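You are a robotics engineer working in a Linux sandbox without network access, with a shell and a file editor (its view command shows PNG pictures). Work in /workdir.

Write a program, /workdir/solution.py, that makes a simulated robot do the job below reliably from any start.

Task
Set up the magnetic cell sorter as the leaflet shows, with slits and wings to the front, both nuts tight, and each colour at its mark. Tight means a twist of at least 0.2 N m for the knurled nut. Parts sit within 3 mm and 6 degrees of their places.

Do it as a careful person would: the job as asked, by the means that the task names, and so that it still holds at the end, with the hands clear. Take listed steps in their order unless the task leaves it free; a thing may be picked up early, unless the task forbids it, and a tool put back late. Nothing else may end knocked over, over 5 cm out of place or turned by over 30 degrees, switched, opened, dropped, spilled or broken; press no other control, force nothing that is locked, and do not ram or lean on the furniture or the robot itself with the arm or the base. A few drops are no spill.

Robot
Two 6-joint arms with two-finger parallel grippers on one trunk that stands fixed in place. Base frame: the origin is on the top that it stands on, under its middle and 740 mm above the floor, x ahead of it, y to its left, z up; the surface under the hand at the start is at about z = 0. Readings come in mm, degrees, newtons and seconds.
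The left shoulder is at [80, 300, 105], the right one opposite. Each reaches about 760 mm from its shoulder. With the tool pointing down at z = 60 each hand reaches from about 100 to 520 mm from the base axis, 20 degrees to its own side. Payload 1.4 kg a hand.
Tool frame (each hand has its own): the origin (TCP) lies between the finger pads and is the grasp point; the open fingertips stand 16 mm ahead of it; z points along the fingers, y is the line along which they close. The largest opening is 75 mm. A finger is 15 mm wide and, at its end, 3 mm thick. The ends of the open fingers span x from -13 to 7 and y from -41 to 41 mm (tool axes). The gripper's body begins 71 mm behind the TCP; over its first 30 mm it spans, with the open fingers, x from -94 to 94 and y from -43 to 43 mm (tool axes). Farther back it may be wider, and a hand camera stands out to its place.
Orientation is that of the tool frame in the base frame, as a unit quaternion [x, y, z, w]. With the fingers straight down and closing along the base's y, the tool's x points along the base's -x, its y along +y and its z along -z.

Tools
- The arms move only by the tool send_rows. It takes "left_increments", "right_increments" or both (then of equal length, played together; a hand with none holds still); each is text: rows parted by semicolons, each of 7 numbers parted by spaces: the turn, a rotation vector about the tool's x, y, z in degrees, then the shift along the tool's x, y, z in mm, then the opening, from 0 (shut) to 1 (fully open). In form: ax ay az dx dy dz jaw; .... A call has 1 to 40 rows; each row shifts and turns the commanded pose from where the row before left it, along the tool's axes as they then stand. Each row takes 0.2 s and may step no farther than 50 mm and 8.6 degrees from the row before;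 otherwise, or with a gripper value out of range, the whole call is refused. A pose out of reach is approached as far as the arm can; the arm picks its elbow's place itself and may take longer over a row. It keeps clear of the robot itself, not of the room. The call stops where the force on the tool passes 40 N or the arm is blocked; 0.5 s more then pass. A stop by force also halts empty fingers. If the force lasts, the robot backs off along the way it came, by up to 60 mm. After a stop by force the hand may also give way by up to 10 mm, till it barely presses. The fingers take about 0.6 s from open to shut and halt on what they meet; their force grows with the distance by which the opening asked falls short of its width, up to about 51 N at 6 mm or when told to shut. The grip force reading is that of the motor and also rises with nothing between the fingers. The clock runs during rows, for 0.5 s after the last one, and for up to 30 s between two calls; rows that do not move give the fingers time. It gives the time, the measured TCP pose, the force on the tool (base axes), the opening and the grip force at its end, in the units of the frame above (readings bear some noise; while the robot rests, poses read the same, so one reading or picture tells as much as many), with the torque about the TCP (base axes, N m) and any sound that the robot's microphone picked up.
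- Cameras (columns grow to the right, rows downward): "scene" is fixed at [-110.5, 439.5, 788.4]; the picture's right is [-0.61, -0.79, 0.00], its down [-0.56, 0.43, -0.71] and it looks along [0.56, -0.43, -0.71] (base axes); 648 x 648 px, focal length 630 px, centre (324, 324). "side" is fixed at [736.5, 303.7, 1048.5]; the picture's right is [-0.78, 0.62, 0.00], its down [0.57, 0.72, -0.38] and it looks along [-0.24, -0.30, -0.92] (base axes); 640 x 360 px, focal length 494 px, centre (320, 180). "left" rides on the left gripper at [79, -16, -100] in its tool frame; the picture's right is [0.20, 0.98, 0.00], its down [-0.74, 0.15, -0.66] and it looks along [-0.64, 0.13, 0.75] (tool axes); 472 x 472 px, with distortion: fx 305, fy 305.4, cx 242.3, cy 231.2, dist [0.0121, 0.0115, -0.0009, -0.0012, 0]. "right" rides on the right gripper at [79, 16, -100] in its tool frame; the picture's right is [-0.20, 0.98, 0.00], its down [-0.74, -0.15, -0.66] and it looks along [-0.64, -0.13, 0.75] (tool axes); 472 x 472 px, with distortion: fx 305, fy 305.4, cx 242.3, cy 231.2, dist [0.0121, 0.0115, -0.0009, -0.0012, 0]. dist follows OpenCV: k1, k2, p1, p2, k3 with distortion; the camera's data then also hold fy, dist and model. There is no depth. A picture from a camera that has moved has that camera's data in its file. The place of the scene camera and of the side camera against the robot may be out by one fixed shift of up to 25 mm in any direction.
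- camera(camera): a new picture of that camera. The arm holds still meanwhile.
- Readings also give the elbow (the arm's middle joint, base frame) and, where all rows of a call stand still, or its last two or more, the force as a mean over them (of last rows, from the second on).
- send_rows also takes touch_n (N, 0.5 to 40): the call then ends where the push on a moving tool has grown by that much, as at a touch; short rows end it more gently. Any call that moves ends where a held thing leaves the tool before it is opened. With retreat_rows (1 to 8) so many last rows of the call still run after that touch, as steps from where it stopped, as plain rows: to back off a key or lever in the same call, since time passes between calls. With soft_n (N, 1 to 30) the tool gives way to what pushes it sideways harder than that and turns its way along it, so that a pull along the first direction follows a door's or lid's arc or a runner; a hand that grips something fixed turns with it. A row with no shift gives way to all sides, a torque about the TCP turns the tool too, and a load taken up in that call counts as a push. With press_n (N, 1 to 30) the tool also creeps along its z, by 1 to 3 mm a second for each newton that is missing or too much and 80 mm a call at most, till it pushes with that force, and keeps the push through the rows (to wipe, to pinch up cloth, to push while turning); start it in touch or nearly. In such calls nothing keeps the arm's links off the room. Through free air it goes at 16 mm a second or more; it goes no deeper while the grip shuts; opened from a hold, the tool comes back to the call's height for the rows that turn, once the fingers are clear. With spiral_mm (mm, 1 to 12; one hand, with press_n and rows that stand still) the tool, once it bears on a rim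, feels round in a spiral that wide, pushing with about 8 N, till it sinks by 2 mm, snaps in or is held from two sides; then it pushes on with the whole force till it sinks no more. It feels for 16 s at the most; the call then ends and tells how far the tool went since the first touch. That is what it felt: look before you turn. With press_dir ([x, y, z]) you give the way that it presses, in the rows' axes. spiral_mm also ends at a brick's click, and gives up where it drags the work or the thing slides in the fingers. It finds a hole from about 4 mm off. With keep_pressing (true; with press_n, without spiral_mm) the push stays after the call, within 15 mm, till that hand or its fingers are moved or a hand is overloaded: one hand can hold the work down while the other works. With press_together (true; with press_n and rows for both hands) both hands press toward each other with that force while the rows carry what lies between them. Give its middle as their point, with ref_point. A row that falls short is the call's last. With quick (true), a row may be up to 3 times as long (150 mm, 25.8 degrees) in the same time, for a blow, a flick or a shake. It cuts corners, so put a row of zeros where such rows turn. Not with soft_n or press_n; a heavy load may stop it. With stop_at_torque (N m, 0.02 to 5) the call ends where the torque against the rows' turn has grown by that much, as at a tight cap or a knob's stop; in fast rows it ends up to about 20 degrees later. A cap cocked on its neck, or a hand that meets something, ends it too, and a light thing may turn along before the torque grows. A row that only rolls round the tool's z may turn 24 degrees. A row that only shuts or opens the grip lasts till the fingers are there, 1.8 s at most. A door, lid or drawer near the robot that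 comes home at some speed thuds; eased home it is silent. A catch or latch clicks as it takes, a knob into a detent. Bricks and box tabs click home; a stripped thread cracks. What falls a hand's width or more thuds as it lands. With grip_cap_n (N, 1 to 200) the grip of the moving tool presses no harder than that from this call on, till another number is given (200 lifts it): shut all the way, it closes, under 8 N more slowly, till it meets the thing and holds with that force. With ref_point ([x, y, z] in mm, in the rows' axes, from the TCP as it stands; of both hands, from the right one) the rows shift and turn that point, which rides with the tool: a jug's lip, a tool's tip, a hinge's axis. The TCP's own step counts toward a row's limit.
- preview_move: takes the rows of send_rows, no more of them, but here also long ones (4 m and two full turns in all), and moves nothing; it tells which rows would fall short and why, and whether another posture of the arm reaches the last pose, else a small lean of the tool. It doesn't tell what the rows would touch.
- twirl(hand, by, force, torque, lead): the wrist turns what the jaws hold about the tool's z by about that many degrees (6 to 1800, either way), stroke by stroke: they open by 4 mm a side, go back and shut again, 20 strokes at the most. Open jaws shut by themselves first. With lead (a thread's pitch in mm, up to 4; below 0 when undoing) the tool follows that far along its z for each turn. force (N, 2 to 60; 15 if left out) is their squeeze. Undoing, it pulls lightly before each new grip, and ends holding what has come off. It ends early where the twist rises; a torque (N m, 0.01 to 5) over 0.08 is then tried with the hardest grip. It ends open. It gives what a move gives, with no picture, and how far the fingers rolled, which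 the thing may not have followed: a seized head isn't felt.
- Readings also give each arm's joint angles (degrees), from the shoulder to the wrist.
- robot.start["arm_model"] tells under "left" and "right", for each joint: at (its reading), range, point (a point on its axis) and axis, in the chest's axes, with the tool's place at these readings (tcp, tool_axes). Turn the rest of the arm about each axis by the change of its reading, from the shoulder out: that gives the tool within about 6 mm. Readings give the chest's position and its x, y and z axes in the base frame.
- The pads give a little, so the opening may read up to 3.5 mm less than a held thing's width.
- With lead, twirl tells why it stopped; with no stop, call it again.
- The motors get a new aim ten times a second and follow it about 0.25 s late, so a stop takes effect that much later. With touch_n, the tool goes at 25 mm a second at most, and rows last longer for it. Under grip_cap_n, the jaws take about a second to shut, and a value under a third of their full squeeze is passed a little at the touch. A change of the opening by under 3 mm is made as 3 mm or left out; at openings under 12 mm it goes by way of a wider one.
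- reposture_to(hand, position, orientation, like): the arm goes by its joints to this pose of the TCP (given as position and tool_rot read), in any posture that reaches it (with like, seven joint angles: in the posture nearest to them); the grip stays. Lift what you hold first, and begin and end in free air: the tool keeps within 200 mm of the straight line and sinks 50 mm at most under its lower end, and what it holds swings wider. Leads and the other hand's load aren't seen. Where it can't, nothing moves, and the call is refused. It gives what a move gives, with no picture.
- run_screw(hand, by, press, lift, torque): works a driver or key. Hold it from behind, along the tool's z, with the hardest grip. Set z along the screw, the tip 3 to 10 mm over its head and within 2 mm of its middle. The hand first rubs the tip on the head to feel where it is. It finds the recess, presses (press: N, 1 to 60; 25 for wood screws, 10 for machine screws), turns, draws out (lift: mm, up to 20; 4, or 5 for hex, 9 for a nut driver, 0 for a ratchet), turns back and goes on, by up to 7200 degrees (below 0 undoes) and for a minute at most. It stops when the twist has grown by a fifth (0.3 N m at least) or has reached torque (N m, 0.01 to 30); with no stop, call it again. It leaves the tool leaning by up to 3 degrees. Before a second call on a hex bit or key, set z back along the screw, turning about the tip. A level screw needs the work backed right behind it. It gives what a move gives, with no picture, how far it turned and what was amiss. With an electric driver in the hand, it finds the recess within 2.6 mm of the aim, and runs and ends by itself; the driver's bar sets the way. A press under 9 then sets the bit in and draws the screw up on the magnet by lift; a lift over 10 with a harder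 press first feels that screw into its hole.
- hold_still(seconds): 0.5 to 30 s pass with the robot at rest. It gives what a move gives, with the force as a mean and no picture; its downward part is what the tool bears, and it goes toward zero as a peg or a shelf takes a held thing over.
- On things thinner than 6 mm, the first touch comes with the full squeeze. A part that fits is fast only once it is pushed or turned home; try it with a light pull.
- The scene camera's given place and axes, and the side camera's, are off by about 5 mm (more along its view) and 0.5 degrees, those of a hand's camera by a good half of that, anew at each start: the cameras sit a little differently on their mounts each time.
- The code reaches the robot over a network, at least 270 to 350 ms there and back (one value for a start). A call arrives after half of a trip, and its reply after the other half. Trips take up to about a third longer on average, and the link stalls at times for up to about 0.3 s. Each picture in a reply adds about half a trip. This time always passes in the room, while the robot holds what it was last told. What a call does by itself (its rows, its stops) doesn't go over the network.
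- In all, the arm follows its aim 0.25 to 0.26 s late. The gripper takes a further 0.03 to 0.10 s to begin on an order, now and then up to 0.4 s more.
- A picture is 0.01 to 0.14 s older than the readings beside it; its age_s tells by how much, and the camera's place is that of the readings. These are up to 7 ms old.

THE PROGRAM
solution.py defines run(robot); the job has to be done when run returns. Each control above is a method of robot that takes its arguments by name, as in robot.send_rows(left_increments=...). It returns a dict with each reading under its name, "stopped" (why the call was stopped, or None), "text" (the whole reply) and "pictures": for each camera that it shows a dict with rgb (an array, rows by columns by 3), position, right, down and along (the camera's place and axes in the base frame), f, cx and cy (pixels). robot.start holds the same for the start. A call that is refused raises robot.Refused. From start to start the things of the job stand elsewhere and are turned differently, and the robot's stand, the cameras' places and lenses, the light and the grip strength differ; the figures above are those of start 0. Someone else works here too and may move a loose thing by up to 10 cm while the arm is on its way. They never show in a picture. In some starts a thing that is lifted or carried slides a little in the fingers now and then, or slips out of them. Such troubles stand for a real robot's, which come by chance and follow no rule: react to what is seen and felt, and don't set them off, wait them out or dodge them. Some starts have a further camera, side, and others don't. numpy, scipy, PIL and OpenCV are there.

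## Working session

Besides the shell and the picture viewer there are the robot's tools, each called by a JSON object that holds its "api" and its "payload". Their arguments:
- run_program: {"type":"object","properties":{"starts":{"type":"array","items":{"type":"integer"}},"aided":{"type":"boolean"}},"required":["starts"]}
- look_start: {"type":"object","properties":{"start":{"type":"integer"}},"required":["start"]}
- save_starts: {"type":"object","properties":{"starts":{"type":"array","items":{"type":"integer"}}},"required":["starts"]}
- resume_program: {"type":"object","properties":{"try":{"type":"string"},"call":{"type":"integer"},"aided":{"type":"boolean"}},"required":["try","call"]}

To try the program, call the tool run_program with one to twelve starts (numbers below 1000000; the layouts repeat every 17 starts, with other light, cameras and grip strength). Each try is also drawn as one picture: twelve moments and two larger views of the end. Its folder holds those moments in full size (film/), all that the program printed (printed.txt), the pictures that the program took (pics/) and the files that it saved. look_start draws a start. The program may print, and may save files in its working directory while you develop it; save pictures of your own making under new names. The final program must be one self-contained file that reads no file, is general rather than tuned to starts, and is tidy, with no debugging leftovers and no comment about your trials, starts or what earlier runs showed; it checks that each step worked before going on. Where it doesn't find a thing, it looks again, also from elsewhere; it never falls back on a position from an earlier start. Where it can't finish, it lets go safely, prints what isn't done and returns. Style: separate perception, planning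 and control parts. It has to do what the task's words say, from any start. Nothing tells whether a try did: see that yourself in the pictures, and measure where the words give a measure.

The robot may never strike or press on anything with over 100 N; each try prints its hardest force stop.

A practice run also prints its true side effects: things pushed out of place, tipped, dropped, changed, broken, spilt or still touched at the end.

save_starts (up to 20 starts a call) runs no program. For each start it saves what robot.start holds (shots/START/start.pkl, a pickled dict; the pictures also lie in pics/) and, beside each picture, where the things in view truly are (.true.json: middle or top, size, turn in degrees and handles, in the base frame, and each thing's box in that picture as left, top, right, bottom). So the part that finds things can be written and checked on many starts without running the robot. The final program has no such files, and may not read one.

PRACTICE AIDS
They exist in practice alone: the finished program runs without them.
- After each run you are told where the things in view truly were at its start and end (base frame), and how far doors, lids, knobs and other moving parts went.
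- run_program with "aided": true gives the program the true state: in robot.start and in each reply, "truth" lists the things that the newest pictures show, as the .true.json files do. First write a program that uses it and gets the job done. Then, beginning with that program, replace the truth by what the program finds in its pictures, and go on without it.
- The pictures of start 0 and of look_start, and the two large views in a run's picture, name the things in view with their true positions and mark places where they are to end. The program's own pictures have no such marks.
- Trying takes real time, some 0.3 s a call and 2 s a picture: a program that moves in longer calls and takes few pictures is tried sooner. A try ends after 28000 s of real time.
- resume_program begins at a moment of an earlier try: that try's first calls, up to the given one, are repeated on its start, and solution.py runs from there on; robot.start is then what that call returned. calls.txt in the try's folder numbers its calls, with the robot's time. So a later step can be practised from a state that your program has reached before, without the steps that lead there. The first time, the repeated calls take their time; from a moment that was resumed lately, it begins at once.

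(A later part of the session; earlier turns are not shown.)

```bash
cd /workdir; cat src/e_world.py
```

```text
# ----------------------------------------------- perception: the world model

class Belief:
    """A joint Gaussian over small corrections to everything that is estimated."""

    SIZE = 260

    def __init__(self):
        self.P = np.zeros((self.SIZE, self.SIZE))
        self.owners, self.used = [], 0

    def add(self, owner, size):
        block = slice(self.used, self.used + size)
        self.owners.append((owner, block))
        self.used += size
        return block

    def zeros(self):
        return np.zeros((6, self.SIZE))

    def reset(self, block, sigma):
        self.P[block] = self.P[:, block] = 0
        self.widen(block, sigma)

    def widen(self, block, sigma):
        sigma = np.asarray(sigma, float)
        self.P[block, block] += np.diag(sigma ** 2) if sigma.ndim == 1 else sigma

    def replace(self, block, J):
        """The block's error becomes J times the present errors."""
        self.P[block] = J @ self.P
        self.P[:, block] = self.P @ J.T

    def update(self, measure, H, g):
        """Take in the likelihood exp(g'y - y'Hy/2), where measure() gives y and its Jacobian."""
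        done = np.zeros(self.SIZE)
        for _ in range(4):
            y, J = measure()
            PJ = self.P @ J.T
            K = PJ @ np.linalg.inv(np.eye(len(H)) + H @ J @ PJ)
            step = K @ (g - H @ (y - J @ done)) - done
            for owner, block in self.owners:
                owner.correct(step[block])
            done += step
            if np.abs(step).max() < 0.3:
                break
        self.P -= K @ H @ PJ.T
        self.P = (self.P + self.P.T) / 2


class FixedCamera:
    SIGMA = (14, 14, 14, 0.6, 0.6, 0.6)

    def __init__(self, belief, stated):
        self.belief, self.T, self.block = belief, stated, belief.add(self, 6)
        self.forget()

    def forget(self):
        self.belief.reset(self.block, self.SIGMA)

    def correct(self, step):
        self.T = self.T @ twist(step)

    def camera(self):
        J = self.belief.zeros()
        J[:, self.block] = adjoint(self.T)
        return self.T, J


class ArmModel:
    """Where an arm truly is: its readings plus the errors of its foot, its joints and its camera mount.

    Each joint has five error terms: offset, gain, give under weight, play, and a part that fades with posture.
    """

    MIDDLE = np.array([20.0, 20.0, 85.0, 60.0, 90.0, 0.0])
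    USUAL = np.array([[0, 0.3, -1.0, 0.7, -0.2, 0], [0, 0.27, -0.12, 0, -0.1, 0], [0, 0.05, 0.27, 0.38, 0.6, 0],
                      [-0.11, -0.05, -0.02, -0.02, -0.04, -0.03], [0, 0, 0, 0, 0, 0]], float)
    SPREAD = np.array([[0.6, 0.8, 1.2, 1.8, 1.3, 2.4], [0.1, 0.3, 0.3, 0.4, 0.3, 0.1], [0, 0.1, 0.15, 0.3, 0.4, 0.2],
                       [0.04, 0.03, 0.02, 0.03, 0.04, 0.04], [0.04, 0.04, 0.05, 0.07, 0.07, 0.07]], float)
    USUAL_FOOT, FOOT = (3.0, 0.0, -2.0, 0.0, -1.0, 0.0), (7, 3, 2.5, 0.25, 0.35, 0.3)
    MOUNT = (1.5, 1.5, 3.6, 0.25, 0.2, 0.2)
    PLAY = 0.13

    def __init__(self, belief, hand, reading, camera):
        self.belief, self.hand, self.kin = belief, hand, Kinematics(hand)
        root = pose(p=self.kin.root)
        self.foot, self.terms = root @ twist(self.USUAL_FOOT) @ inv(root), self.USUAL.copy()
        self.stated_mount = inv(reading) @ camera
        self.mount = self.stated_mount
        self.q, self.side = self.kin.inverse(reading)[0], np.zeros(6)
        self.width, self.load = 75.0, 0.0
        self.block = belief.add(self, 42)
        self.fading = slice(self.block.stop - 6, self.block.stop)
        self.forget()

    def forget(self):
        self.belief.reset(self.block, np.concatenate([self.FOOT, self.MOUNT, self.SPREAD.ravel()]))

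    def correct(self, step):
        root = pose(p=self.kin.root)
        self.foot = self.foot @ root @ twist(step[:6]) @ inv(root)
        self.mount = self.mount @ twist(step[6:12])
        self.terms += step[12:].reshape(5, 6)

    def side_after(self, path):
        """On which side of its play each joint stands after going through these joint angles."""
        side, q = self.side, self.q
        for to in path:
            side, q = np.clip(side + (to - q) / self.PLAY, -1, 1), to
        return side

    def moved(self, q, side):
        keep = np.exp(-np.linalg.norm(q - self.q) / 25.0)
        self.terms[4] *= keep
        self.belief.P[self.fading] *= keep
        self.belief.P[:, self.fading] *= keep
        self.belief.widen(self.fading, self.SPREAD[4] * np.sqrt(1 - keep ** 2))
        self.q, self.side = q, side

    def factors(self, q, side):
        return np.array([np.ones(6), (q - self.MIDDLE) / 57.3, self.kin.gravity(q, self.load), side, np.ones(6)])

    def error(self, q, side):
        return (self.terms * self.factors(q, side)).sum(0)

    def true_joints(self):
        return self.q + self.error(self.q, self.side)

    def reading_for(self, q):
        """What the joints read when they truly stand at q."""
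        return q - self.error(q - self.terms[0], self.side)

    def pose(self):
        return self.foot @ self.kin.forward(self.true_joints())

    def frame(self):
        """The tool's true pose, and how it moves (in the base frame) with each error."""
        factors = self.factors(self.q, self.side)
        at, along, T = self.kin.axes(self.q + (self.terms * factors).sum(0))
        screws = adjoint(self.foot) @ np.vstack([np.radians(np.cross(at, along)).T, along.T])
        J = self.belief.zeros()
        J[:, self.block] = np.hstack([adjoint(self.foot @ pose(p=self.kin.root)), np.zeros((6, 6))]
                                     + [screws * f for f in factors])
        return self.foot @ T, J

    def camera(self):
        T, J = self.frame()
        J[:, self.block.start + 6:self.block.start + 12] = adjoint(T @ self.mount)
        return T @ self.mount, J


class Thing:
    """A rigid thing whose pose is given in the frame of its parent: the table (None), a thing or an arm."""

    def __init__(self, belief, kind, shape, colour=None):
        self.belief, self.kind, self.shape, self.colour = belief, kind, shape, colour
        self.name = f"{colour} {kind}" if kind in ("tube", "strainer") else kind
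        self.parent = self.local = None
        self.block = belief.add(self, 6)

    @property
    def known(self):
        return self.local is not None

    @property
    def small(self):
        return self.kind in ("tube", "strainer", "nut", "column")

    @property
    def held(self):
        return isinstance(self.parent, ArmModel) or (self.parent is not None and self.parent.held)

    def correct(self, step):
        if self.known and step.any():
            self.local = self.local @ twist(step)

    def pose(self):
        return self.local if self.parent is None else self.parent.pose() @ self.local

    def frame(self):
        T, J = (np.eye(4), self.belief.zeros()) if self.parent is None else self.parent.frame()
        T = T @ self.local
        J[:, self.block] = adjoint(T)
        return T, J

    def put(self, parent, local, sigma):
        """Start afresh from a pose; sigma is given along the parent's axes."""
        self.parent, self.local = parent, np.array(local, float)
        self.belief.reset(self.block, np.zeros(6))
        self.loosen(sigma)

    def loosen(self, sigma):
        turn = adjoint(pose(self.local[:3, :3].T))
        self.belief.widen(self.block, turn @ np.diag(np.square(sigma, dtype=float)) @ turn.T)

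    def hand_to(self, parent):
        """Keep the pose, but from now on move with another parent."""
        T, J = self.frame()
        P, JP = (np.eye(4), self.belief.zeros()) if parent is None else parent.frame()
        self.belief.replace(self.block, adjoint(inv(T)) @ (J - JP))
        self.parent, self.local = parent, inv(P) @ T


def relative(frame, of):
    """The pose of one frame in another, with the Jacobian along its own axes."""
    (C, JC), (T, JT) = frame(), of()
    return inv(C) @ T, adjoint(inv(T)) @ (JT - JC)


class Fit:
    """A shape's outline matched to the edges of a picture, from a pose A (camera frame) with covariance S."""

    NOISE, NUISANCE = 0.45, np.array([0.15, 0.15, 0.2, 0.35])

    def __init__(self, picture, shape, A, S, shown):
        self.picture, self.shape, self.A, self.shown = picture, shape, A, shown
        self.S = S + np.diag([1e-4] * 6)
        self.start, self.weight = A, np.zeros(0)
        self.quality = self.count = self.share = self.surprise = 0.0
        if self.choose_points():
            doubt = self.doubt(self.S)
            if doubt > 1.3:
                doubt = self.search()
            for reach in [r for r in (9.0, 6.0, 4.0) if r < 3.5 * doubt] + [3.0, 2.0, 2.0]:
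                if reach > 2.0 and not self.choose_points():
                    break
                self.refine(reach)

    def choose_points(self):
        points = self.shape.outline(inv(self.A)[:3, 3])
        self.points = points[self.shown(self.A, points[:, :3])]
        self.share = len(self.points) / max(len(points), 1)
        if len(self.points) < 8:
            self.quality = self.count = 0.0
            return False
        self.linearise()
        return True

    def linearise(self):
        R, P = self.A[:3, :3], self.points
        X = apply(self.A, P[:, :3])
        self.uv, self.n = self.picture.normals(X, P[:, 3:6] @ R.T, P[:, 6:9] @ R.T)
        self.J = self.slopes(X, P[:, :3], self.n)
        self.weight = P[:, 12] * np.clip(Shape.STEP * self.picture.f[0] / X[:, 2] / 3.0, 0.3, 1.3)

    def slopes(self, X, P, n):
        """Pixels moved along n for each small motion of the shape."""
        nf = n * self.picture.f
        g = np.column_stack([nf / X[:, 2:], -(nf * X[:, :2]).sum(1) / X[:, 2] ** 2]) @ self.A[:3, :3]
        return np.hstack([g, np.radians(np.cross(P, g))])

    def doubt(self, S):
        return float(np.sqrt(np.percentile(((self.J @ S) * self.J).sum(1), 85)))

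    def search(self):
        """Slide the outline over the picture to where it agrees best; gives the doubt that is left, in pixels."""
        middle = np.tile(self.points[:, :3].mean(0), (2, 1))
        J = self.slopes(apply(self.A, middle), middle, np.eye(2))
        spread = J @ self.S @ J.T + 0.5 * np.eye(2)
        radius = min(3.2 * np.sqrt(np.linalg.eigvalsh(spread)[1]), 40.0)
        steps = np.arange(-16, 17) * max(1.0, radius / 16)
        shifts = np.stack(np.meshgrid(steps, steps), -1).reshape(-1, 2)
        far = ((shifts @ np.linalg.inv(spread)) * shifts).sum(1)
        shifts, far = shifts[far < 11], far[far < 11]
        some = slice(None, None, len(self.uv) // 110 + 1)
        score = self.weight[some] @ self.picture.agreement(self.uv[some], self.n[some], self.points[some, 9:12], shifts)
        gain = self.S @ J.T @ np.linalg.inv(spread)
        self.A = self.A @ twist(gain @ shifts[(score / self.weight[some].sum() - 0.004 * far).argmax()])
        return self.doubt(self.S - gain @ J @ self.S)

    def refine(self, reach):
        self.linearise()
        offset, clear, lighter = self.picture.edges(self.uv, self.n, self.points[:, 9:12], reach)
        J = np.column_stack([self.J, self.n, np.ones(len(offset)), lighter])
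        prior = np.zeros((10, 10))
        prior[:6, :6], prior[6:, 6:] = np.linalg.inv(self.S), np.diag(self.NUISANCE ** -2)
        away = np.concatenate([untwist(inv(self.start) @ self.A), np.zeros(4)])
        x = np.zeros(10)
        for scale in (0.6, 0.35, 0.25):
            w = self.weight * clear / (1 + ((offset - J @ x) / (scale * reach)) ** 2) ** 1.5 / self.NOISE ** 2
            H, g = J.T @ (J * w[:, None]), J.T @ (w * offset)
            x = np.linalg.solve(H + prior, g - prior @ away)
        self.A = self.A @ twist(x[:6])
        self.residual, self.used = offset - J @ x, w
        self.count = self.weight @ (clear * (np.abs(self.residual) < 1.0))
        self.quality = self.count / self.weight.sum()
        self.surprise = float((away + x)[:6] @ prior[:6, :6] @ (away + x)[:6])
        spare = H[:6, 6:] @ np.linalg.inv((H + prior)[6:, 6:])
        self.H = H[:6, :6] - spare @ H[6:, :6]
        self.g = g[:6] - spare @ g[6:] - self.H @ x[:6]

    def verdict(self, small):
        """True where the shape is there, False where it should show but does not, else None."""
        if self.quality > 0.55 and self.count > (7 if small else 25) and self.surprise < 22:
            return True
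        if self.share > 0.5 and self.weight.sum() > (9 if small else 40) and (self.quality < 0.4 or self.surprise >= 22):
            return False
        return None

    def score(self):
        """Matched outline less unmatched outline."""
        return self.count * (2 - 1 / self.quality) if self.quality else -np.inf

    def likelihood(self):
        """Information and gradient about the fitted pose, allowing for flaws in the shape."""
        middle, radius = self.shape.ball()
        flaws = np.diag(np.square([0.12] * 3 + [min(0.4, 12.0 / radius)] * 3))
        depth = (middle - inv(self.A)[:3, 3]) * min(0.02, 0.5 / radius)
        flaws[:3, :3] += np.outer(depth, depth)
        soften = np.linalg.inv(np.eye(6) + self.H @ flaws)
        H = soften @ self.H
        return (H + H.T) / 2, soften @ self.g


class View:
    """A picture, and how the arms stood when it was taken."""

    def __init__(self, picture, arms):
        self.picture, self.name = picture, picture.name
        self.stance = {hand: (arm.q, arm.side, arm.width, arm.load) for hand, arm in arms.items()}
        self.T = picture.stated


class World:
    """The estimate of the arms, the cameras and the things on the table."""

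    def __init__(self, start):
        self.belief = belief = Belief()
        pictures = {name: Picture(name, data) for name, data in start["pictures"].items()}
        self.arms = {hand: ArmModel(belief, hand, read_pose(start, hand), pictures[hand].stated) for hand in HANDS}
        self.cameras = {name: self.arms.get(name) or FixedCamera(belief, p.stated) for name, p in pictures.items()}
        self.greys = {}
        self.stand, self.rack = Thing(belief, "stand", stand_shape()), Thing(belief, "rack", rack_shape())
        self.bar = Thing(belief, "bar", bar_shape())
        self.nuts = [Thing(belief, "nut", nut_shape()) for _ in range(2)]
        self.tubes = [Thing(belief, "tube", tube_shape(c), c) for c in COLOURS]
        self.columns = [Thing(belief, "column", column_shape()) for _ in range(4)]
        self.strainers = [Thing(belief, "strainer", strainer_shape(c), c) for c in COLOURS]
        self.tube_holder = Thing(belief, "tube holder", holder_shape(-18.7, 18.7, 29.1))
        self.column_holder = Thing(belief, "column holder", holder_shape(-14.6, 21.3, 49.2))
        self.spare_holder = Thing(belief, "spare holder", holder_shape(-19.0, 19.0, 16.0, True))
        self.leaflet = Thing(belief, "leaflet", leaflet_shape())
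        self.things = [self.stand, self.bar, self.rack, self.column_holder, self.tube_holder, self.spare_holder,
                       *self.tubes, *self.strainers, *self.nuts, *self.columns, self.leaflet]
        self.ground = np.zeros((0, 3))
        self.table = np.array([(x, y, 0.0) for x in (20, 100) for y in (-395, 395)])
        for arm in self.arms.values():
            self.claim(arm.kin.spheres(arm.q)[0], 58.0)
            self.claim([arm.kin.root], 115.0)

    def claim(self, points, margin):
        """Count the room round these points as part of the work place."""
        ring = margin * axis_rot(2, np.arange(0, 360, 30))[:, :, 0]
        ground = np.vstack([self.ground, (np.asarray(points)[:, None] + ring).reshape(-1, 3)])
        self.ground = ground[ConvexHull(ground[:, :2]).vertices]

    def known(self):
        return [t for t in self.things if t.known]

    def view(self, name, data):
        picture = Picture(name, data)
        if name in self.arms:
            arm = self.arms[name]
            arm.moved(arm.kin.inverse(picture.stated @ inv(arm.stated_mount))[0], arm.side)
        view = View(picture, self.arms)
        view.T = self.cameras[name].camera()[0]
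        grey = picture.table_colour(view.T)
        if grey is not None:
            self.greys[name] = grey
        picture.balance(self.greys.get(name, np.full(3, Picture.GREY)))
        return view

    def recall(self, view):
        """Put the arms' models back to how they stood for a view."""
        for hand, (q, side, width, load) in view.stance.items():
            arm = self.arms[hand]
            arm.moved(q, side)
            arm.width, arm.load = width, load
        view.T = self.cameras[view.name].camera()[0]

    def screens(self, view):
        """Everything that can hide something in a view: (thing, shape, pose in the camera's frame)."""
        back = inv(view.T)
        found = [(t, t.shape, back @ t.pose()) for t in self.known()]
        for hand, arm in self.arms.items():
            found.append((arm, gripper_shape(round(arm.width)), back @ arm.pose()))
            if hand != view.name:
                found.append((arm, limb_shape(arm.kin, arm.true_joints()), back @ arm.foot))
        return [(owner, shape, inv(A), apply(A, shape.ball()[0]), shape.ball()[1]) for owner, shape, A in found]

    @staticmethod
    def clear(picture, screens, X, but=None):
        """Which points (camera frame) lie in the picture with nothing in front of them."""
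        ok = picture.sees(X)
        rays, depth = unit(X), np.linalg.norm(X, axis=1)
        for owner, shape, back, middle, radius in screens:
            along = rays @ middle
            near = ok & (middle @ middle - along ** 2 < (radius + 3) ** 2) & (along - radius < depth)
            if owner is not but and near.any():
                ok[near] = ~shape.hides(back[:3, 3], apply(back, X[near]), 1.0)
        return ok

    def shown(self, view, thing, screens):
        return lambda A, P: (self.clear(view.picture, screens, apply(A, P), thing)
                             & ~thing.shape.hides(inv(A)[:3, 3], P, -0.4))

    def fit(self, view, thing, screens, guess=None, sigma=None):
        """Match a thing where it is believed to be, or else at a guessed pose in the base frame."""
        camera = self.cameras[view.name].camera
        A, J = relative(camera, thing.frame if guess is None else lambda: (guess, self.belief.zeros()))
        S = 2.0 * J @ self.belief.P @ J.T
        if guess is not None:
            turn = adjoint(pose(guess[:3, :3].T))
            S[:2] = S[:, :2] = 0
            S += turn @ np.diag(np.square(sigma, dtype=float)) @ turn.T
        return Fit(view.picture, thing.shape, A, S, self.shown(view, thing, screens))

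    def plausible(self, view, thing, fit):
        """Whether a match that was found without the belief's help agrees with it."""
        A, J = relative(self.cameras[view.name].camera, thing.frame)
        H, y = fit.likelihood()[0], untwist(inv(fit.A) @ A)
        return y @ np.linalg.solve(np.eye(6) + 2.0 * H @ J @ self.belief.P @ J.T, H @ y) < 25

    def accept(self, view, thing, fit):
        camera = self.cameras[view.name].camera

        def measure():
            A, J = relative(camera, thing.frame)
            return untwist(inv(fit.A) @ A), J

        self.belief.update(measure, *fit.likelihood())
        view.T = camera()[0]

    def sight_fingers(self, view):
        """The open fingers tell how the hand's camera sits on its mount."""
        arm = self.arms.get(view.name)
        if arm is not None and arm.width > 74:
            A, J = relative(arm.camera, arm.frame)
            fit = Fit(view.picture, gripper_shape(75), A, 2.0 * J @ self.belief.P @ J.T,
                      lambda A, P: view.picture.sees(apply(A, P)))
            if fit.quality > 0.6:
                self.accept(view, arm, fit)

    def observe(self, view, things):
        """Take in what a view shows of these things; gives for each True (seen), False (not there) or None."""
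        self.recall(view)
        verdict, screens = {}, None
        for thing in things:
            if thing.known:
                screens = screens or self.screens(view)
                fit = self.fit(view, thing, screens)
                verdict[thing] = fit.verdict(thing.small)
                if verdict[thing]:
                    before = view.T
                    self.accept(view, thing, fit)
                    screens = screens if np.abs(untwist(inv(before) @ view.T)).max() < 0.3 else None
        return verdict
```

```bash
cd /workdir; cat src/f_find.py; cat dev/kit.py dev/off.py
```

```text
# ------------------------------------------------ perception: finding things

def resting(shift, turn):
    """The doubt about a thing that lies flat on its support."""
    return (shift, shift, 0.1, 0.05, 0.05, turn)


class Finder:
    """Finds things anywhere on the table, from views whose cameras are roughly known."""

    REGION = np.array([[-120.0, -760.0], [1000.0, 560.0]])
    MIDDLE = {"tube": 55.5, "strainer": 18.0, "nut": 10.0}
    TUBE_FOOT, COLUMN_FOOT = 4.0, 5.0
    PRINTS = {"red": ((135, 209), (0, 116), (-134, 27), (1, 218), (-133, 118), (134, 115), (0, 34)),
              "purple": ((135, 48), (-133, 151), (1, 61))}

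    def __init__(self, world):
        self.world = world

    @staticmethod
    def on_level(view, uv, z):
        """Where the rays of pixels meet a level plane; far away for those that do not."""
        d = view.picture.rays(uv) @ view.T[:3, :3].T
        return view.T[:3, 3] + d * (z - view.T[2, 3]) / np.minimum(d[..., 2:], -1e-3)

    def patches(self, view, colour, z, least, most):
        """Middles of the patches of a colour that would measure least to most mm across at a height."""
        found = []
        for blob in view.picture.blobs(colour, 0.25, 5):
            uv = (blob.min(0) + blob.max(0)) / 2
            p = self.on_level(view, uv, z)
            size = np.ptp(blob, axis=0).max() * apply(inv(view.T), p)[2] / view.picture.f[0]
            if least < size < most and self.inside(p):
                found.append(p)
        return found

    def inside(self, p):
        return bool((p[:2] > self.REGION[0]).all() and (p[:2] < self.REGION[1]).all())

    # -- large things, each from one view

    def beam_guesses(self, view, thing):
        colour, length, top = ("red", 158.0, RACK_TOP) if thing.kind == "rack" else ("purple", 224.0, BAR_TOP)
        for blob in view.picture.blobs(colour, 0.25, 80):
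            points = self.on_level(view, blob[::len(blob) // 1500 + 1], 0.7 * top)[:, :2]
            (x, y), (a, b), yaw = cv2.minAreaRect(points.astype(np.float32))
            a, b, yaw = (a, b, yaw) if a > b else (b, a, yaw + 90)
            if 0.5 * length < a < 1.2 * length + 50 and 22 < b < 110 and self.inside(np.array([x, y])):
                for along in (0,) if a > length - 8 else (-(length - a) / 2, (length - a) / 2):
                    for turn in (0, 180) if thing.kind == "bar" else (0,):
                        yield flat_pose(x, y, yaw) @ flat_pose(along, 0, turn), thing.shape

    def stand_guesses(self, view):
        """The four marks lie in a row; they also tell the order of the colours."""
        marks = [(c, p) for c in COLOURS for p in self.patches(view, c, BASE_TOP, 9, 36)]
        for first, a in marks:
            for last, b in marks:
                if first != last and abs(np.linalg.norm(b - a) - 3 * PITCH) < 18:
                    between = [[c for c, p in marks if np.linalg.norm(p - a - (b - a) * k / 3) < 8] for k in (1, 2)]
                    if all(between) and len({first, last, between[0][0], between[1][0]}) == 4:
                        row = flat_pose(*(a + b)[:2] / 2, np.degrees(np.arctan2(*(b - a)[1::-1])))
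                        yield row @ pose(p=(0, 40.8, 0)), stand_shape((first, between[0][0], between[1][0], last))

    def large(self, view, thing, screens):
        """The best match for the stand, the rack or the bar anywhere in a view, or None."""
        best, own = None, thing.shape
        for guess, thing.shape in list(self.stand_guesses(view) if thing.kind == "stand" else self.beam_guesses(view, thing)):
            fit = self.world.fit(view, thing, screens, guess, resting(5, 3))
            if fit.quality > 0.62 and fit.count > 30 and (best is None or fit.score() > best.score()):
                best = fit
        thing.shape = own
        return best

    # -- other things, from several views

    def judge(self, thing, guess, sigma, views, most=6):
        """Refine a guessed pose over the nearest views; gives the mean quality, the pose and the fits."""
        turn = adjoint(pose(guess[:3, :3].T))
        S, fits = turn @ np.diag(np.square(sigma, dtype=float)) @ turn.T, []
        middle = apply(guess, thing.shape.ball()[0])
        for view in sorted(views, key=lambda v: np.linalg.norm(v.T[:3, 3] - middle) / v.picture.f[0]):
            A = inv(view.T) @ guess
            if len(fits) < most and view.picture.sees(apply(A, thing.shape.ball()[0]), -40):
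                fit = Fit(view.picture, thing.shape, A, S + np.diag([0.5] * 3 + [0] * 3),
                          self.world.shown(view, thing, view.screens))
                if fit.share > 0.45:
                    fits.append(fit)
                    if fit.quality > 0.5:
                        guess = view.T @ fit.A
                        S = S @ np.linalg.inv(np.eye(6) + 0.3 * fit.likelihood()[0] @ S)
        return (sum(f.quality for f in fits) / (len(fits) + 0.3)), guess, fits

    def spots(self, views, colour, z, size):
        """Places at a height where the views agree on a small patch of a colour, best first."""
        seen = [[p for p in self.patches(v, colour, z, 0.35 * size, 1.7 * size)
                 if self.world.clear(v.picture, v.screens, apply(inv(v.T), p[None]))[0]] for v in views]
        ranked = []
        for p in [p for some in seen for p in some]:
            near = [min(some, key=lambda s: np.linalg.norm(s - p)) if some else None for some in seen]
            agree = [q is not None and np.linalg.norm(q - p) < 9 for q in near]
            against = sum(self.world.clear(v.picture, v.screens, apply(inv(v.T), p[None]))[0]
                          for v, yes in zip(views, agree) if not yes)
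            ranked.append((sum(agree) - 0.5 * against, np.mean([q for q, yes in zip(near, agree) if yes], 0)))
        best = []
        for score, p in sorted(ranked, key=lambda r: -r[0]):
            if score > 0 and all(np.linalg.norm(p - q) > 14 for q in best):
                best.append(p)
        return best

    def postures(self, thing, views, foot=0.0, lying=True):
        """(quality, pose) for the places where a small coloured thing may stand or lie, best first."""
        colour, middle = thing.colour or "brass", self.MIDDLE[thing.kind]
        radius = thing.shape.drums[0][4]
        found = []
        for p in self.spots(views, colour, foot + middle, 27)[:5]:
            quality, T, _ = self.judge(thing, pose(p=(p[0], p[1], foot)), resting(3, 0.1), views)
            found.append((quality, T))
        if lying:
            for p in self.spots(views, colour, radius, 27)[:5]:
                tries = [flat_pose(p[0], p[1], yaw, radius) @ pose(axis_rot(1, 90)) @ pose(p=(0, 0, -middle))
                         for yaw in range(0, 360, 30)]
                T = max((self.judge(thing, T, (3, 3, 0.2, 0.3, 0.3, 12), views, 2)[:2] for T in tries), key=lambda r: r[0])[1]
                quality, T, _ = self.judge(thing, T, (2, 2, 0.3, 1, 1, 6), views)
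                found.append((quality - (0.15 if thing.kind == "nut" else 0.03), T))
        return sorted(found, key=lambda r: -r[0])

    def slab_guesses(self, thing, views, count=4):
        """Poses where the views, laid onto the height of a holder's top, show a light oblong of its size."""
        cell, (lo, hi) = 4.0, (thing.shape.corners.min(0), thing.shape.corners.max(0))
        grid = np.stack(np.meshgrid(*[np.arange(a, b, cell) for a, b in self.REGION.T], [hi[2]], indexing="ij"), -1)[:, :, 0]
        total, shown = np.zeros((2,) + grid.shape[:2], np.float32), np.full(grid.shape[:2], 1.0, np.float32)
        for view in views:
            X = apply(inv(view.T), grid)
            ok = self.world.clear(view.picture, view.screens, X[::3, ::3].reshape(-1, 3)).reshape(X[::3, ::3].shape[:2])
            ok = cv2.erode(np.kron(ok, np.ones((3, 3), np.uint8))[:len(X), :X.shape[1]], np.ones((5, 5)))
            light = cv2.GaussianBlur(view.picture.sample(view.picture.project(X).clip(-9, 9999)).min(-1), (0, 0), 0.7)
            slope = np.array(np.gradient(light))
            total += ok * slope / (np.hypot(*slope) + 8.0)
            shown += ok
        slope, rim = total / shown, thing.shape.points[thing.shape.points[:, 11] > 0]
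        found, half = [], int(hi[0] / cell) + 4
        for yaw in range(0, 180, 3):
            R = axis_rot(2, yaw)
            at = ((rim[:, :3] - (lo + hi) / 2) @ R.T / cell).round().astype(int) + half
            kernels = np.zeros((2, 2 * half + 1, 2 * half + 1), np.float32)
            for k in (0, 1):
                np.add.at(kernels[k], (at[:, 0], at[:, 1]), -(rim[:, 6:9] @ R.T)[:, k])
            score = sum(cv2.filter2D(slope[k], -1, kernels[k]) for k in (0, 1))
            for _ in range(3):
                i, j = np.unravel_index(score.argmax(), score.shape)
                found.append((score[i, j], flat_pose(*grid[i, j, :2], yaw)))
                score[max(i - 8, 0):i + 9, max(j - 8, 0):j + 9] = 0
        best = []
        for _, T in sorted(found, key=lambda r: -r[0]):
            if len(best) < count and all(np.linalg.norm(T[:3, 3] - B[:3, 3]) > 25 for B in best):
                best.append(T)
        return [T @ pose(p=-(lo + hi) / 2 * (1, 1, 0)) for T in best]

    def leaflet_guesses(self, views, count=4):
        """Poses that lay the leaflet's red and purple drawings onto patches of these colours."""
        marks = {colour: np.array([on_leaflet(*at) for at in places]) for colour, places in self.PRINTS.items()}
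        turns, guesses = axis_rot(2, np.arange(0, 360, 6)), []
        for colour, points in marks.items():
            for point in points[:3]:
                for p in self.spots(views, colour, point[2], 40)[:4]:
                    guesses.append(pose(turns, (p - turns @ point) * (1, 1, 0)))
        if not guesses:
            return []
        guesses, score = np.concatenate(guesses), 0
        for view in views:
            A = inv(view.T) @ guesses
            facing = inv(A)[:, 1, 3] < 0.58 * inv(A)[:, 2, 3] - 50
            for colour, points in marks.items():
                apart = cv2.distanceTransform((~view.picture.mask(colour, 0.2)).astype(np.uint8), cv2.DIST_L2, 3)
                X = carry(A, points)
                miss = view.picture.sample(view.picture.project(X).clip(-9, 9999), apart) * X[..., 2] / view.picture.f[0]
                score = score + (view.picture.sees(X) * facing[:, None] * (np.exp(-(miss / 12) ** 2) - 0.3)).sum(1)
        return guesses[np.argsort(-score)[:count]]

    # -- the whole table

    def settle(self, views):
        for view in views:
            self.world.recall(view)
            view.screens = self.world.screens(view)

    def track_large(self, view):
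        """Find or follow the stand, the bar and the rack, and with them correct the view's camera."""
        world, seen = self.world, False
        for thing in (world.stand, world.bar, world.rack):
            if world.observe(view, [thing]).get(thing):
                seen = True
                continue
            fit = self.large(view, thing, world.screens(view))
            if fit is None:
                continue
            if not thing.known:
                T = view.T @ fit.A
                thing.shape = fit.shape
                thing.put(None, flat_pose(*T[:2, 3], yaw_of(T)), resting(60, 20))
            if world.plausible(view, thing, fit):
                world.accept(view, thing, fit)
                seen = True
        return seen

    def find_small(self, things, views):
        """Give each of these tubes, strainers and nuts the best place that nothing else has taken."""
        offers = []
        for thing in things:
            thing.local = None
        self.settle(views)
        for key in {(t.kind, t.colour) for t in things}:
            alike = [t for t in things if (t.kind, t.colour) == key]
            foot = self.TUBE_FOOT if key[0] == "tube" else 0.0
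            offers += [(quality, T, alike) for quality, T in self.postures(alike[0], views, foot)]
        for quality, T, alike in sorted(offers, key=lambda offer: -offer[0]):
            thing = next((t for t in alike if not t.known), None)
            if thing is not None and quality > 0.5:
                middle = apply(T, (0, 0, self.MIDDLE[thing.kind]))
                if all(t.shape.distance(apply(inv(t.pose()), middle)) > 3 for t in self.world.known()
                       if t.small or thing.kind != "tube"):
                    thing.put(None, T, resting(2, 0.1) if T[2, 2] > 0.7 else (2, 2, 0.5, 2, 2, 5))

    def find_fixture(self, thing, guesses, views, sigma, least=0.6):
        rough = [self.judge(thing, T, sigma, views, 3)[:2] for T in guesses]
        fine = [self.judge(thing, T, resting(2, 1), views, 8) for _, T in sorted(rough, key=lambda r: -r[0])[:4]]
        quality, T, _ = max(fine, key=lambda r: r[0], default=(0, None, None))
        if quality > least:
            thing.put(None, T, resting(2, 1))
            self.settle(views)

    def slot(self, index, foot):
        return pose(p=(slot_x(index, HOLDER_PITCH), 0, foot))

    def find_columns(self, views):
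        """The columns stand off the middle of their holder, which tells its front."""
        holder, columns = self.world.column_holder, self.world.columns
        self.find_fixture(holder, self.slab_guesses(holder, views), views, resting(3, 2))
        if holder.known:
            ways = (holder.local, holder.local @ flat_pose(0, 2 * holder.shape.ball()[0][1], 180))
            merit = [sum(self.judge(columns[0], T @ self.slot(i, self.COLUMN_FOOT), resting(0.7, 0.1), views, 8)[0]
                         for i in range(4)) for T in ways]
            holder.put(None, ways[np.argmax(merit)], resting(2, 1))
            for i, column in enumerate(columns):
                column.put(holder, self.slot(i, self.COLUMN_FOOT), (0.3, 0.3, 0.1, 0.4, 0.4, 1.5))

    def find_tubes(self, views):
        """Find the holder, by its tubes if they show well, and tell which colour stands in which hole."""
        holder, tubes = self.world.tube_holder, self.world.tubes
        at = np.array([p[:2] for t in tubes for p in self.spots(views, t.colour, self.TUBE_FOOT + self.MIDDLE["tube"], 27)[:1]])
        guesses = self.slab_guesses(holder, views)
        if len(at) == 4:
            along = np.linalg.svd(at - at.mean(0))[2][0]
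            guesses.append(flat_pose(*at.mean(0), np.degrees(np.arctan2(along[1], along[0]))))
        best = (2.0, None, None)
        for guess in guesses:
            quality, T, _ = self.judge(holder, guess, resting(3, 2), views, 8)
            if quality > 0.3:
                merit = np.array([[self.colour_share(t, T @ self.slot(i, self.TUBE_FOOT), views) for i in range(4)] for t in tubes])
                rows, holes = linear_sum_assignment(-merit)
                best = max(best, (quality + merit[rows, holes].sum(), T, holes), key=lambda r: r[0])
        if best[1] is not None:
            holder.put(None, best[1], resting(2, 1))
            for tube, hole in zip(tubes, best[2]):
                tube.put(holder, self.slot(hole, self.TUBE_FOOT), (0.3, 0.3, 0.1, 0.7, 0.7, 0.1))

    def colour_share(self, thing, T, views):
        """In what share of the views that show it the middle of a thing has its colour."""
        hits = []
        for view in views:
            X = apply(inv(view.T) @ T, [(0, 0, self.MIDDLE[thing.kind])])
            if self.world.clear(view.picture, view.screens, X, thing)[0]:
                x, y = view.picture.project(X)[0].round().astype(int)
                hits.append(view.picture.mask(thing.colour, 0.2)[y - 2:y + 3, x - 2:x + 3].any())
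        return sum(hits) / (len(hits) + 0.3)

    def find_rest(self, views):
        world = self.world
        self.settle(views)
        if not world.leaflet.known:
            self.find_fixture(world.leaflet, self.leaflet_guesses(views), views, resting(7, 4), 0.45)
        if not world.column_holder.known:
            self.find_columns(views)
        if not world.tube_holder.known:
            self.find_tubes(views)
        if not world.spare_holder.known:
            self.settle(views)
            self.find_fixture(world.spare_holder, self.slab_guesses(world.spare_holder, views), views, resting(3, 2))
        self.find_small([t for t in world.tubes + world.strainers + world.nuts if not t.known], views)

    def build(self, views):
        """Work out the cameras' errors and the places of all things from the views of a survey."""
        world = self.world
        for view in views:
            world.recall(view)
            world.sight_fingers(view)
        waiting = sorted(views, key=lambda v: v.name in HANDS)
        for _ in range(2):
            waiting = [view for view in waiting if not self.track_large(view)]
        self.find_rest(views)
        for camera in world.cameras.values():
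            camera.forget()
        for thing in world.known():
            if thing.parent is None and thing.local[2, 2] > 0.7:
                thing.put(None, thing.local, resting(8, 3))
        for view in views:
            world.recall(view)
            world.sight_fingers(view)
        for things in ([world.stand, world.bar, world.rack, world.column_holder, world.tube_holder, world.spare_holder],
                       world.tubes + world.strainers + world.nuts):
            for view in views:
                world.observe(view, things)
        for thing in world.known():
            corners = apply(thing.pose(), thing.shape.corners)
            world.claim(corners, 5.0 if thing is world.leaflet else 90.0)
            world.table = np.vstack([world.table, corners])
import pickle, os, time
np.set_printoptions(precision=2,suppress=True,linewidth=200)
def survey(robot):
    w=World(robot.start);d=Driver(robot,w);V=[w.view(n,p) for n,p in robot.start['pictures'].items()]
    for h in HANDS:
        a=w.arms[h];q=a.true_joints();d.follow(h,[q+(0,-25,0,0,0,0),[q[0],-15,80,85,90,0]]);d.resync(h)
    V+=[d.picture(c) for c in w.cameras if c not in HANDS]
    for h in HANDS:
        a=w.arms[h];q0=a.q[0]
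        P=[[0,-20,90,85,55,87],[20,20,50,85,51,87],[45,-5,77,83,51,87],[30,-15,80,85,90,0],[45,-5,77,83,129,-87],[80,-15,90,85,129,-87]]
        if q0<-30: P=[[-70,-5,77,83,51,87],[-40,-5,77,83,51,87]]+P
        for p in P:
            d.follow(h,[p]);d.learn_sag(h);V.append(d.picture(h))
        d.follow(h,[[q0,-15,80,85,90,0]])
    Finder(w).build(V)
    for h,a in w.arms.items():
        q=a.kin.inverse(read_pose(d.reply,h))[0];a.moved(q,a.side);a.width=75.
    return w,d
def save(d,name):
    r,rep=d.robot,d.reply;d.robot=None;d.reply={k:v for k,v in rep.items() if k!='pictures'}
    pickle.dump(d,open(name+'.pkl','wb'),) if 0 else open(name+'.pkl','wb').write(dumps(d));d.robot=r;print('saved',name,'t',rep['time_s'])
class P_(pickle.Pickler):
    def persistent_id(s,o): return o.__name__ if isinstance(o,type) and globals().get(o.__name__) is o else None
class U_(pickle.Unpickler):
    def persistent_load(s,n): return globals()[n]
def dumps(o):
    import io;b=io.BytesIO();P_(b).dump(o);return b.getvalue()
def load(robot,f):
    d=U_(open('/workdir/runs/'+f+'.pkl','rb')).load();d.robot=robot;w=d.world
    if not hasattr(d,'force'): d.force={h:(np.zeros(3),np.zeros(3)) for h in HANDS}
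    if not hasattr(w,'table'): w.table=np.vstack([[(x,y,0) for x in(20,100) for y in(-395,395)]]+[apply(t.pose(),t.shape.corners) for t in w.known()])
    return w,d
def go(d,h,T,cargo=None):
    w=d.world;a=w.arms[h];q=d.joints(h,T) if np.ndim(T)==2 else np.array(T,float)
    way=Router(Room(w),h,max(a.width,d.opening[h]),cargo).find(a.true_joints(),q)
    if way is None or a.kin.room(q)<0: raise Trouble('no way %s %s'%(q,Room(w).clearance(h,q,a.width,cargo)))
    why=d.follow(h,way);d.learn_sag(h)
    if why: print('STOP',why)
def look(d,h,things=None):
    w=d.world;v=d.picture(h);w.recall(v);w.sight_fingers(v);r=w.observe(v,things or w.things);return v,{t.name:x for t,x in r.items() if x is not None}
def st(d,h,tag=''):
    r=d.reply;print(tag,'t%.0f'%r['time_s'],d.world.arms[h].pose()[:3,3],'F',r[h+'_wrist_force'],'M',r[h+'_torque'],'w',r[h+'_gripper_width'],r[h+'_grip_force'],*[l for l in r['text'].split('\n') if not l.startswith(('left_','right_','chest','time','left joints','right joints'))])
def tool_of(thing,m): return thing.pose()@m.grip
def grasped(w,h,thing):
    a=w.arms[h];thing.hand_to(a);L=thing.local
    H=HANDLING[thing.kind];P=apply(L,(0,0,H.heights[0])) if thing.small else None
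    y=np.array([0,1.,0])
    if thing.small:
        z=unit(L[:3,2]*(1,0,1));R=from_rotvec(np.degrees(np.cross(L[:3,2],z)))@L[:3,:3];p=P*(1,0,1)-R@(0,0,H.heights[0])
    else:
        s=np.sign(L[1,1]);R=from_rotvec(np.degrees(np.cross(L[:3,1],s*y)))@L[:3,:3];c=apply(inv(L),(0,0,5.))*(1,0,1);p=apply(L,c)*(1,0,1)-R@c
    print(' grip shift',p-L[:3,3],rotvec(R@L[:3,:3].T))
    thing.put(a,pose(R,p),(0.9,0.3,0.9,0.4,1.5,0.4));a.load=H.mass
def pick(d,thing,goal,lift,rise,m=None):
    w=d.world;m=m or Planner(w,thing).best(lift,goal,rise);h=m.hand;H=HANDLING[thing.kind];a=w.arms[h]
    T=tool_of(thing,m);print(thing.name,h,'cost %.1f'%m.cost,'q',d.joints(h,T).round(),d.joints(h,m.goal@m.grip).round())
    park(d,HANDS[h=='left']);d.opening[h]=H.width+20;go(d,h,backed(T,55));r=look(d,h)[1];print(' seen',r.get(thing.name))
    if r.get(thing.name) is False:
        go(d,h,[a.q[0],-15,80,85,90,0]);V=[d.picture(c) for c in (h,'scene')];f=Finder(w)
        if thing.small: f.find_small([thing],V)
        else:
            thing.local=None
            for v in V: f.track_large(v)
        print('refound',thing.pose()[:3,3]);return pick(d,thing,goal,lift,rise)
    T=tool_of(thing,m);d.line(h,[backed(T,15),T]);d.settle(h,T,tries=3);print(' miss',d.miss(h,T));d.jaws(h,0,H.force);d.jaws(h,0);st(d,h,' shut')
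    grasped(w,h,thing);d.force[h]=(9.81*H.mass*UP,apply(thing.local,thing.shape.ball()[0]));d.relax(h);d.line(h,[shifted(a.pose(),(0,0,lift))]);st(d,h,' up');print(' short',d.short)
    L=thing.local.copy();v,r=look(d,h);print(' seen',r.get(thing.name),untwist(inv(L)@thing.local));return m
def cargo(thing): return apply(thing.local,thing.shape.skin(12.))
def hover(d,thing,m,goal,rise):
    w=d.world;h=m.hand;a=w.arms[h];rel=inv(w.stand.pose())@m.goal
    tool=lambda z:shifted(w.stand.pose()@rel,(0,0,z))@inv(thing.local)
    go(d,h,tool(rise),cargo(thing));d.settle(h,tool(rise),across=3,height=3,tries=2);L=thing.local.copy();v,r=look(d,h);print(' hover',r,untwist(inv(L)@thing.local))
    return tool,v
def release(d,thing,h,parent=None):
    w=d.world;a=w.arms[h];d.force[h]=(np.zeros(3),np.zeros(3));d.relax(h);thing.hand_to(parent);thing.loosen((1,1,2,1,1,1));d.jaws(h,HANDLING[thing.kind].width+10);a.load=0
    T=a.pose();opts=[backed(T,55),shifted(T,(0,0,50)),T@pose(p=(0,0,-55)),backed(T,35),shifted(T,(0,0,30))];R=Room(w,[thing]);Q=d.joints(h,np.array([[blend(T,o,s) for s in(.3,.6,1)] for o in opts]))
    d.line(h,[opts[np.argmax(np.minimum(R.clearance(h,Q,a.width),3*a.kin.room(Q)).sum(1)-[0,1,2,8,8])]]);v,r=look(d,h);print(' after',r.get(thing.name),untwist(inv(w.stand.pose())@thing.pose()));return v
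def show(w,v,name): cv2.imwrite(name+'.png',draw(w,v,2))
def draw(w,v,s=2):
    w.recall(v);p=v.picture;im=np.clip(p.rgb[...,::-1],0,255).astype(np.uint8);z=cv2.resize(im,None,fx=s,fy=s,interpolation=cv2.INTER_CUBIC);sc=w.screens(v)
    for t in w.known():
        A=inv(v.T)@t.pose();eye=inv(A)[:3,3];P=t.shape.outline(eye)[:,:3];X=apply(A,P)
        if not len(P): continue
        ok=w.clear(p,sc,X,t)&~t.shape.hides(eye,P,-.4)
        for u in p.project(X[ok]): cv2.circle(z,tuple(((u+.5)*s*16-8).astype(int)),12,(255,255,0) if t.kind!='column' else (255,0,255),-1,cv2.LINE_AA,4)
    return z

def tryin(d,h,t,tool,above,end,across=.6,turn=1.,tries=4,tip=(0,0,0),**kw):
    P=apply(t.local,tip)
    for k in range(tries):
        d.line(h,[tool(above)]);ok=d.settle(h,tool(above),P,across,1.2,turn,8);m0=d.miss(h,tool(above),P)
        z=max(end,above-8);d.line(h,[tool(z)],3.);m1=d.miss(h,tool(z),P);F=d.reply[h+'_wrist_force']
        print('  try',ok,m0[:3],'->',m1[:3],F)
        if m1[2]>-3:
            d.line(h,[tool(end)],6.);m1=d.miss(h,tool(end),P);print('  end',m1,d.reply[h+'_wrist_force'],d.reply[h+'_torque'])
            if m1[2]>-4: return True

def park(d,h):
    q=np.array([0,-15,80,85,90,0.]);a=d.world.arms[h]
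    if h=='right': q[0]=-40
    if np.abs(a.true_joints()-q).max()>3: go(d,h,q)
def lay(d,t,m):
    w=d.world;h=m.hand;tool=lambda z:shifted(m.goal,(0,0,z))@inv(t.local)
    go(d,h,tool(30),cargo(t));print(' short',d.short,d.sag[h]);d.line(h,[tool(5)]);d.settle(h,tool(5),across=3,tries=3);d.line(h,[tool(-2)],d.CREEP);print(' laid',d.miss(h,tool(0)));release(d,t,h)
def arc(d,h,at,z,cargo=None):
    w=d.world;a=w.arms[h];ang=np.arange(-180,540,3.);Q=d.joints(h,np.array([at(x,z) for x in ang]))
    ok=(a.kin.room(Q)>6)&(Room(w,w.nuts+[w.stand,w.bar]).clearance(h,Q,36)>3)
    best=(0,0,0);n=0
    for i,o in enumerate(ok):
        n=n+1 if o else 0
        if n>best[0]: best=(n,ang[i],ang[i-n+1])
    return best[1:]
exec(open('/workdir/dev/common.py').read())
_draw=draw
exec(open('/workdir/dev/kit.py').read())
draw=_draw
def mapped(s):
    w=World(pickle.load(open(f'/workdir/shots/{s}/start.pkl','rb')));P,A=pickle.load(open(f'/workdir/dev/cache/m_007_start{s}.pkl','rb'))
    for t,T in zip(w.things,P):
        if T is not None:
            t.put(None,T,resting(1,1));c=apply(T,t.shape.corners);w.claim(c,5. if t is w.leaflet else 90.);w.table=np.vstack([w.table,c])
    for h,a in w.arms.items(): a.foot,a.terms,a.mount=A[h];a.q=np.array([0,-15,80,85,90,0.])
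    return w
```

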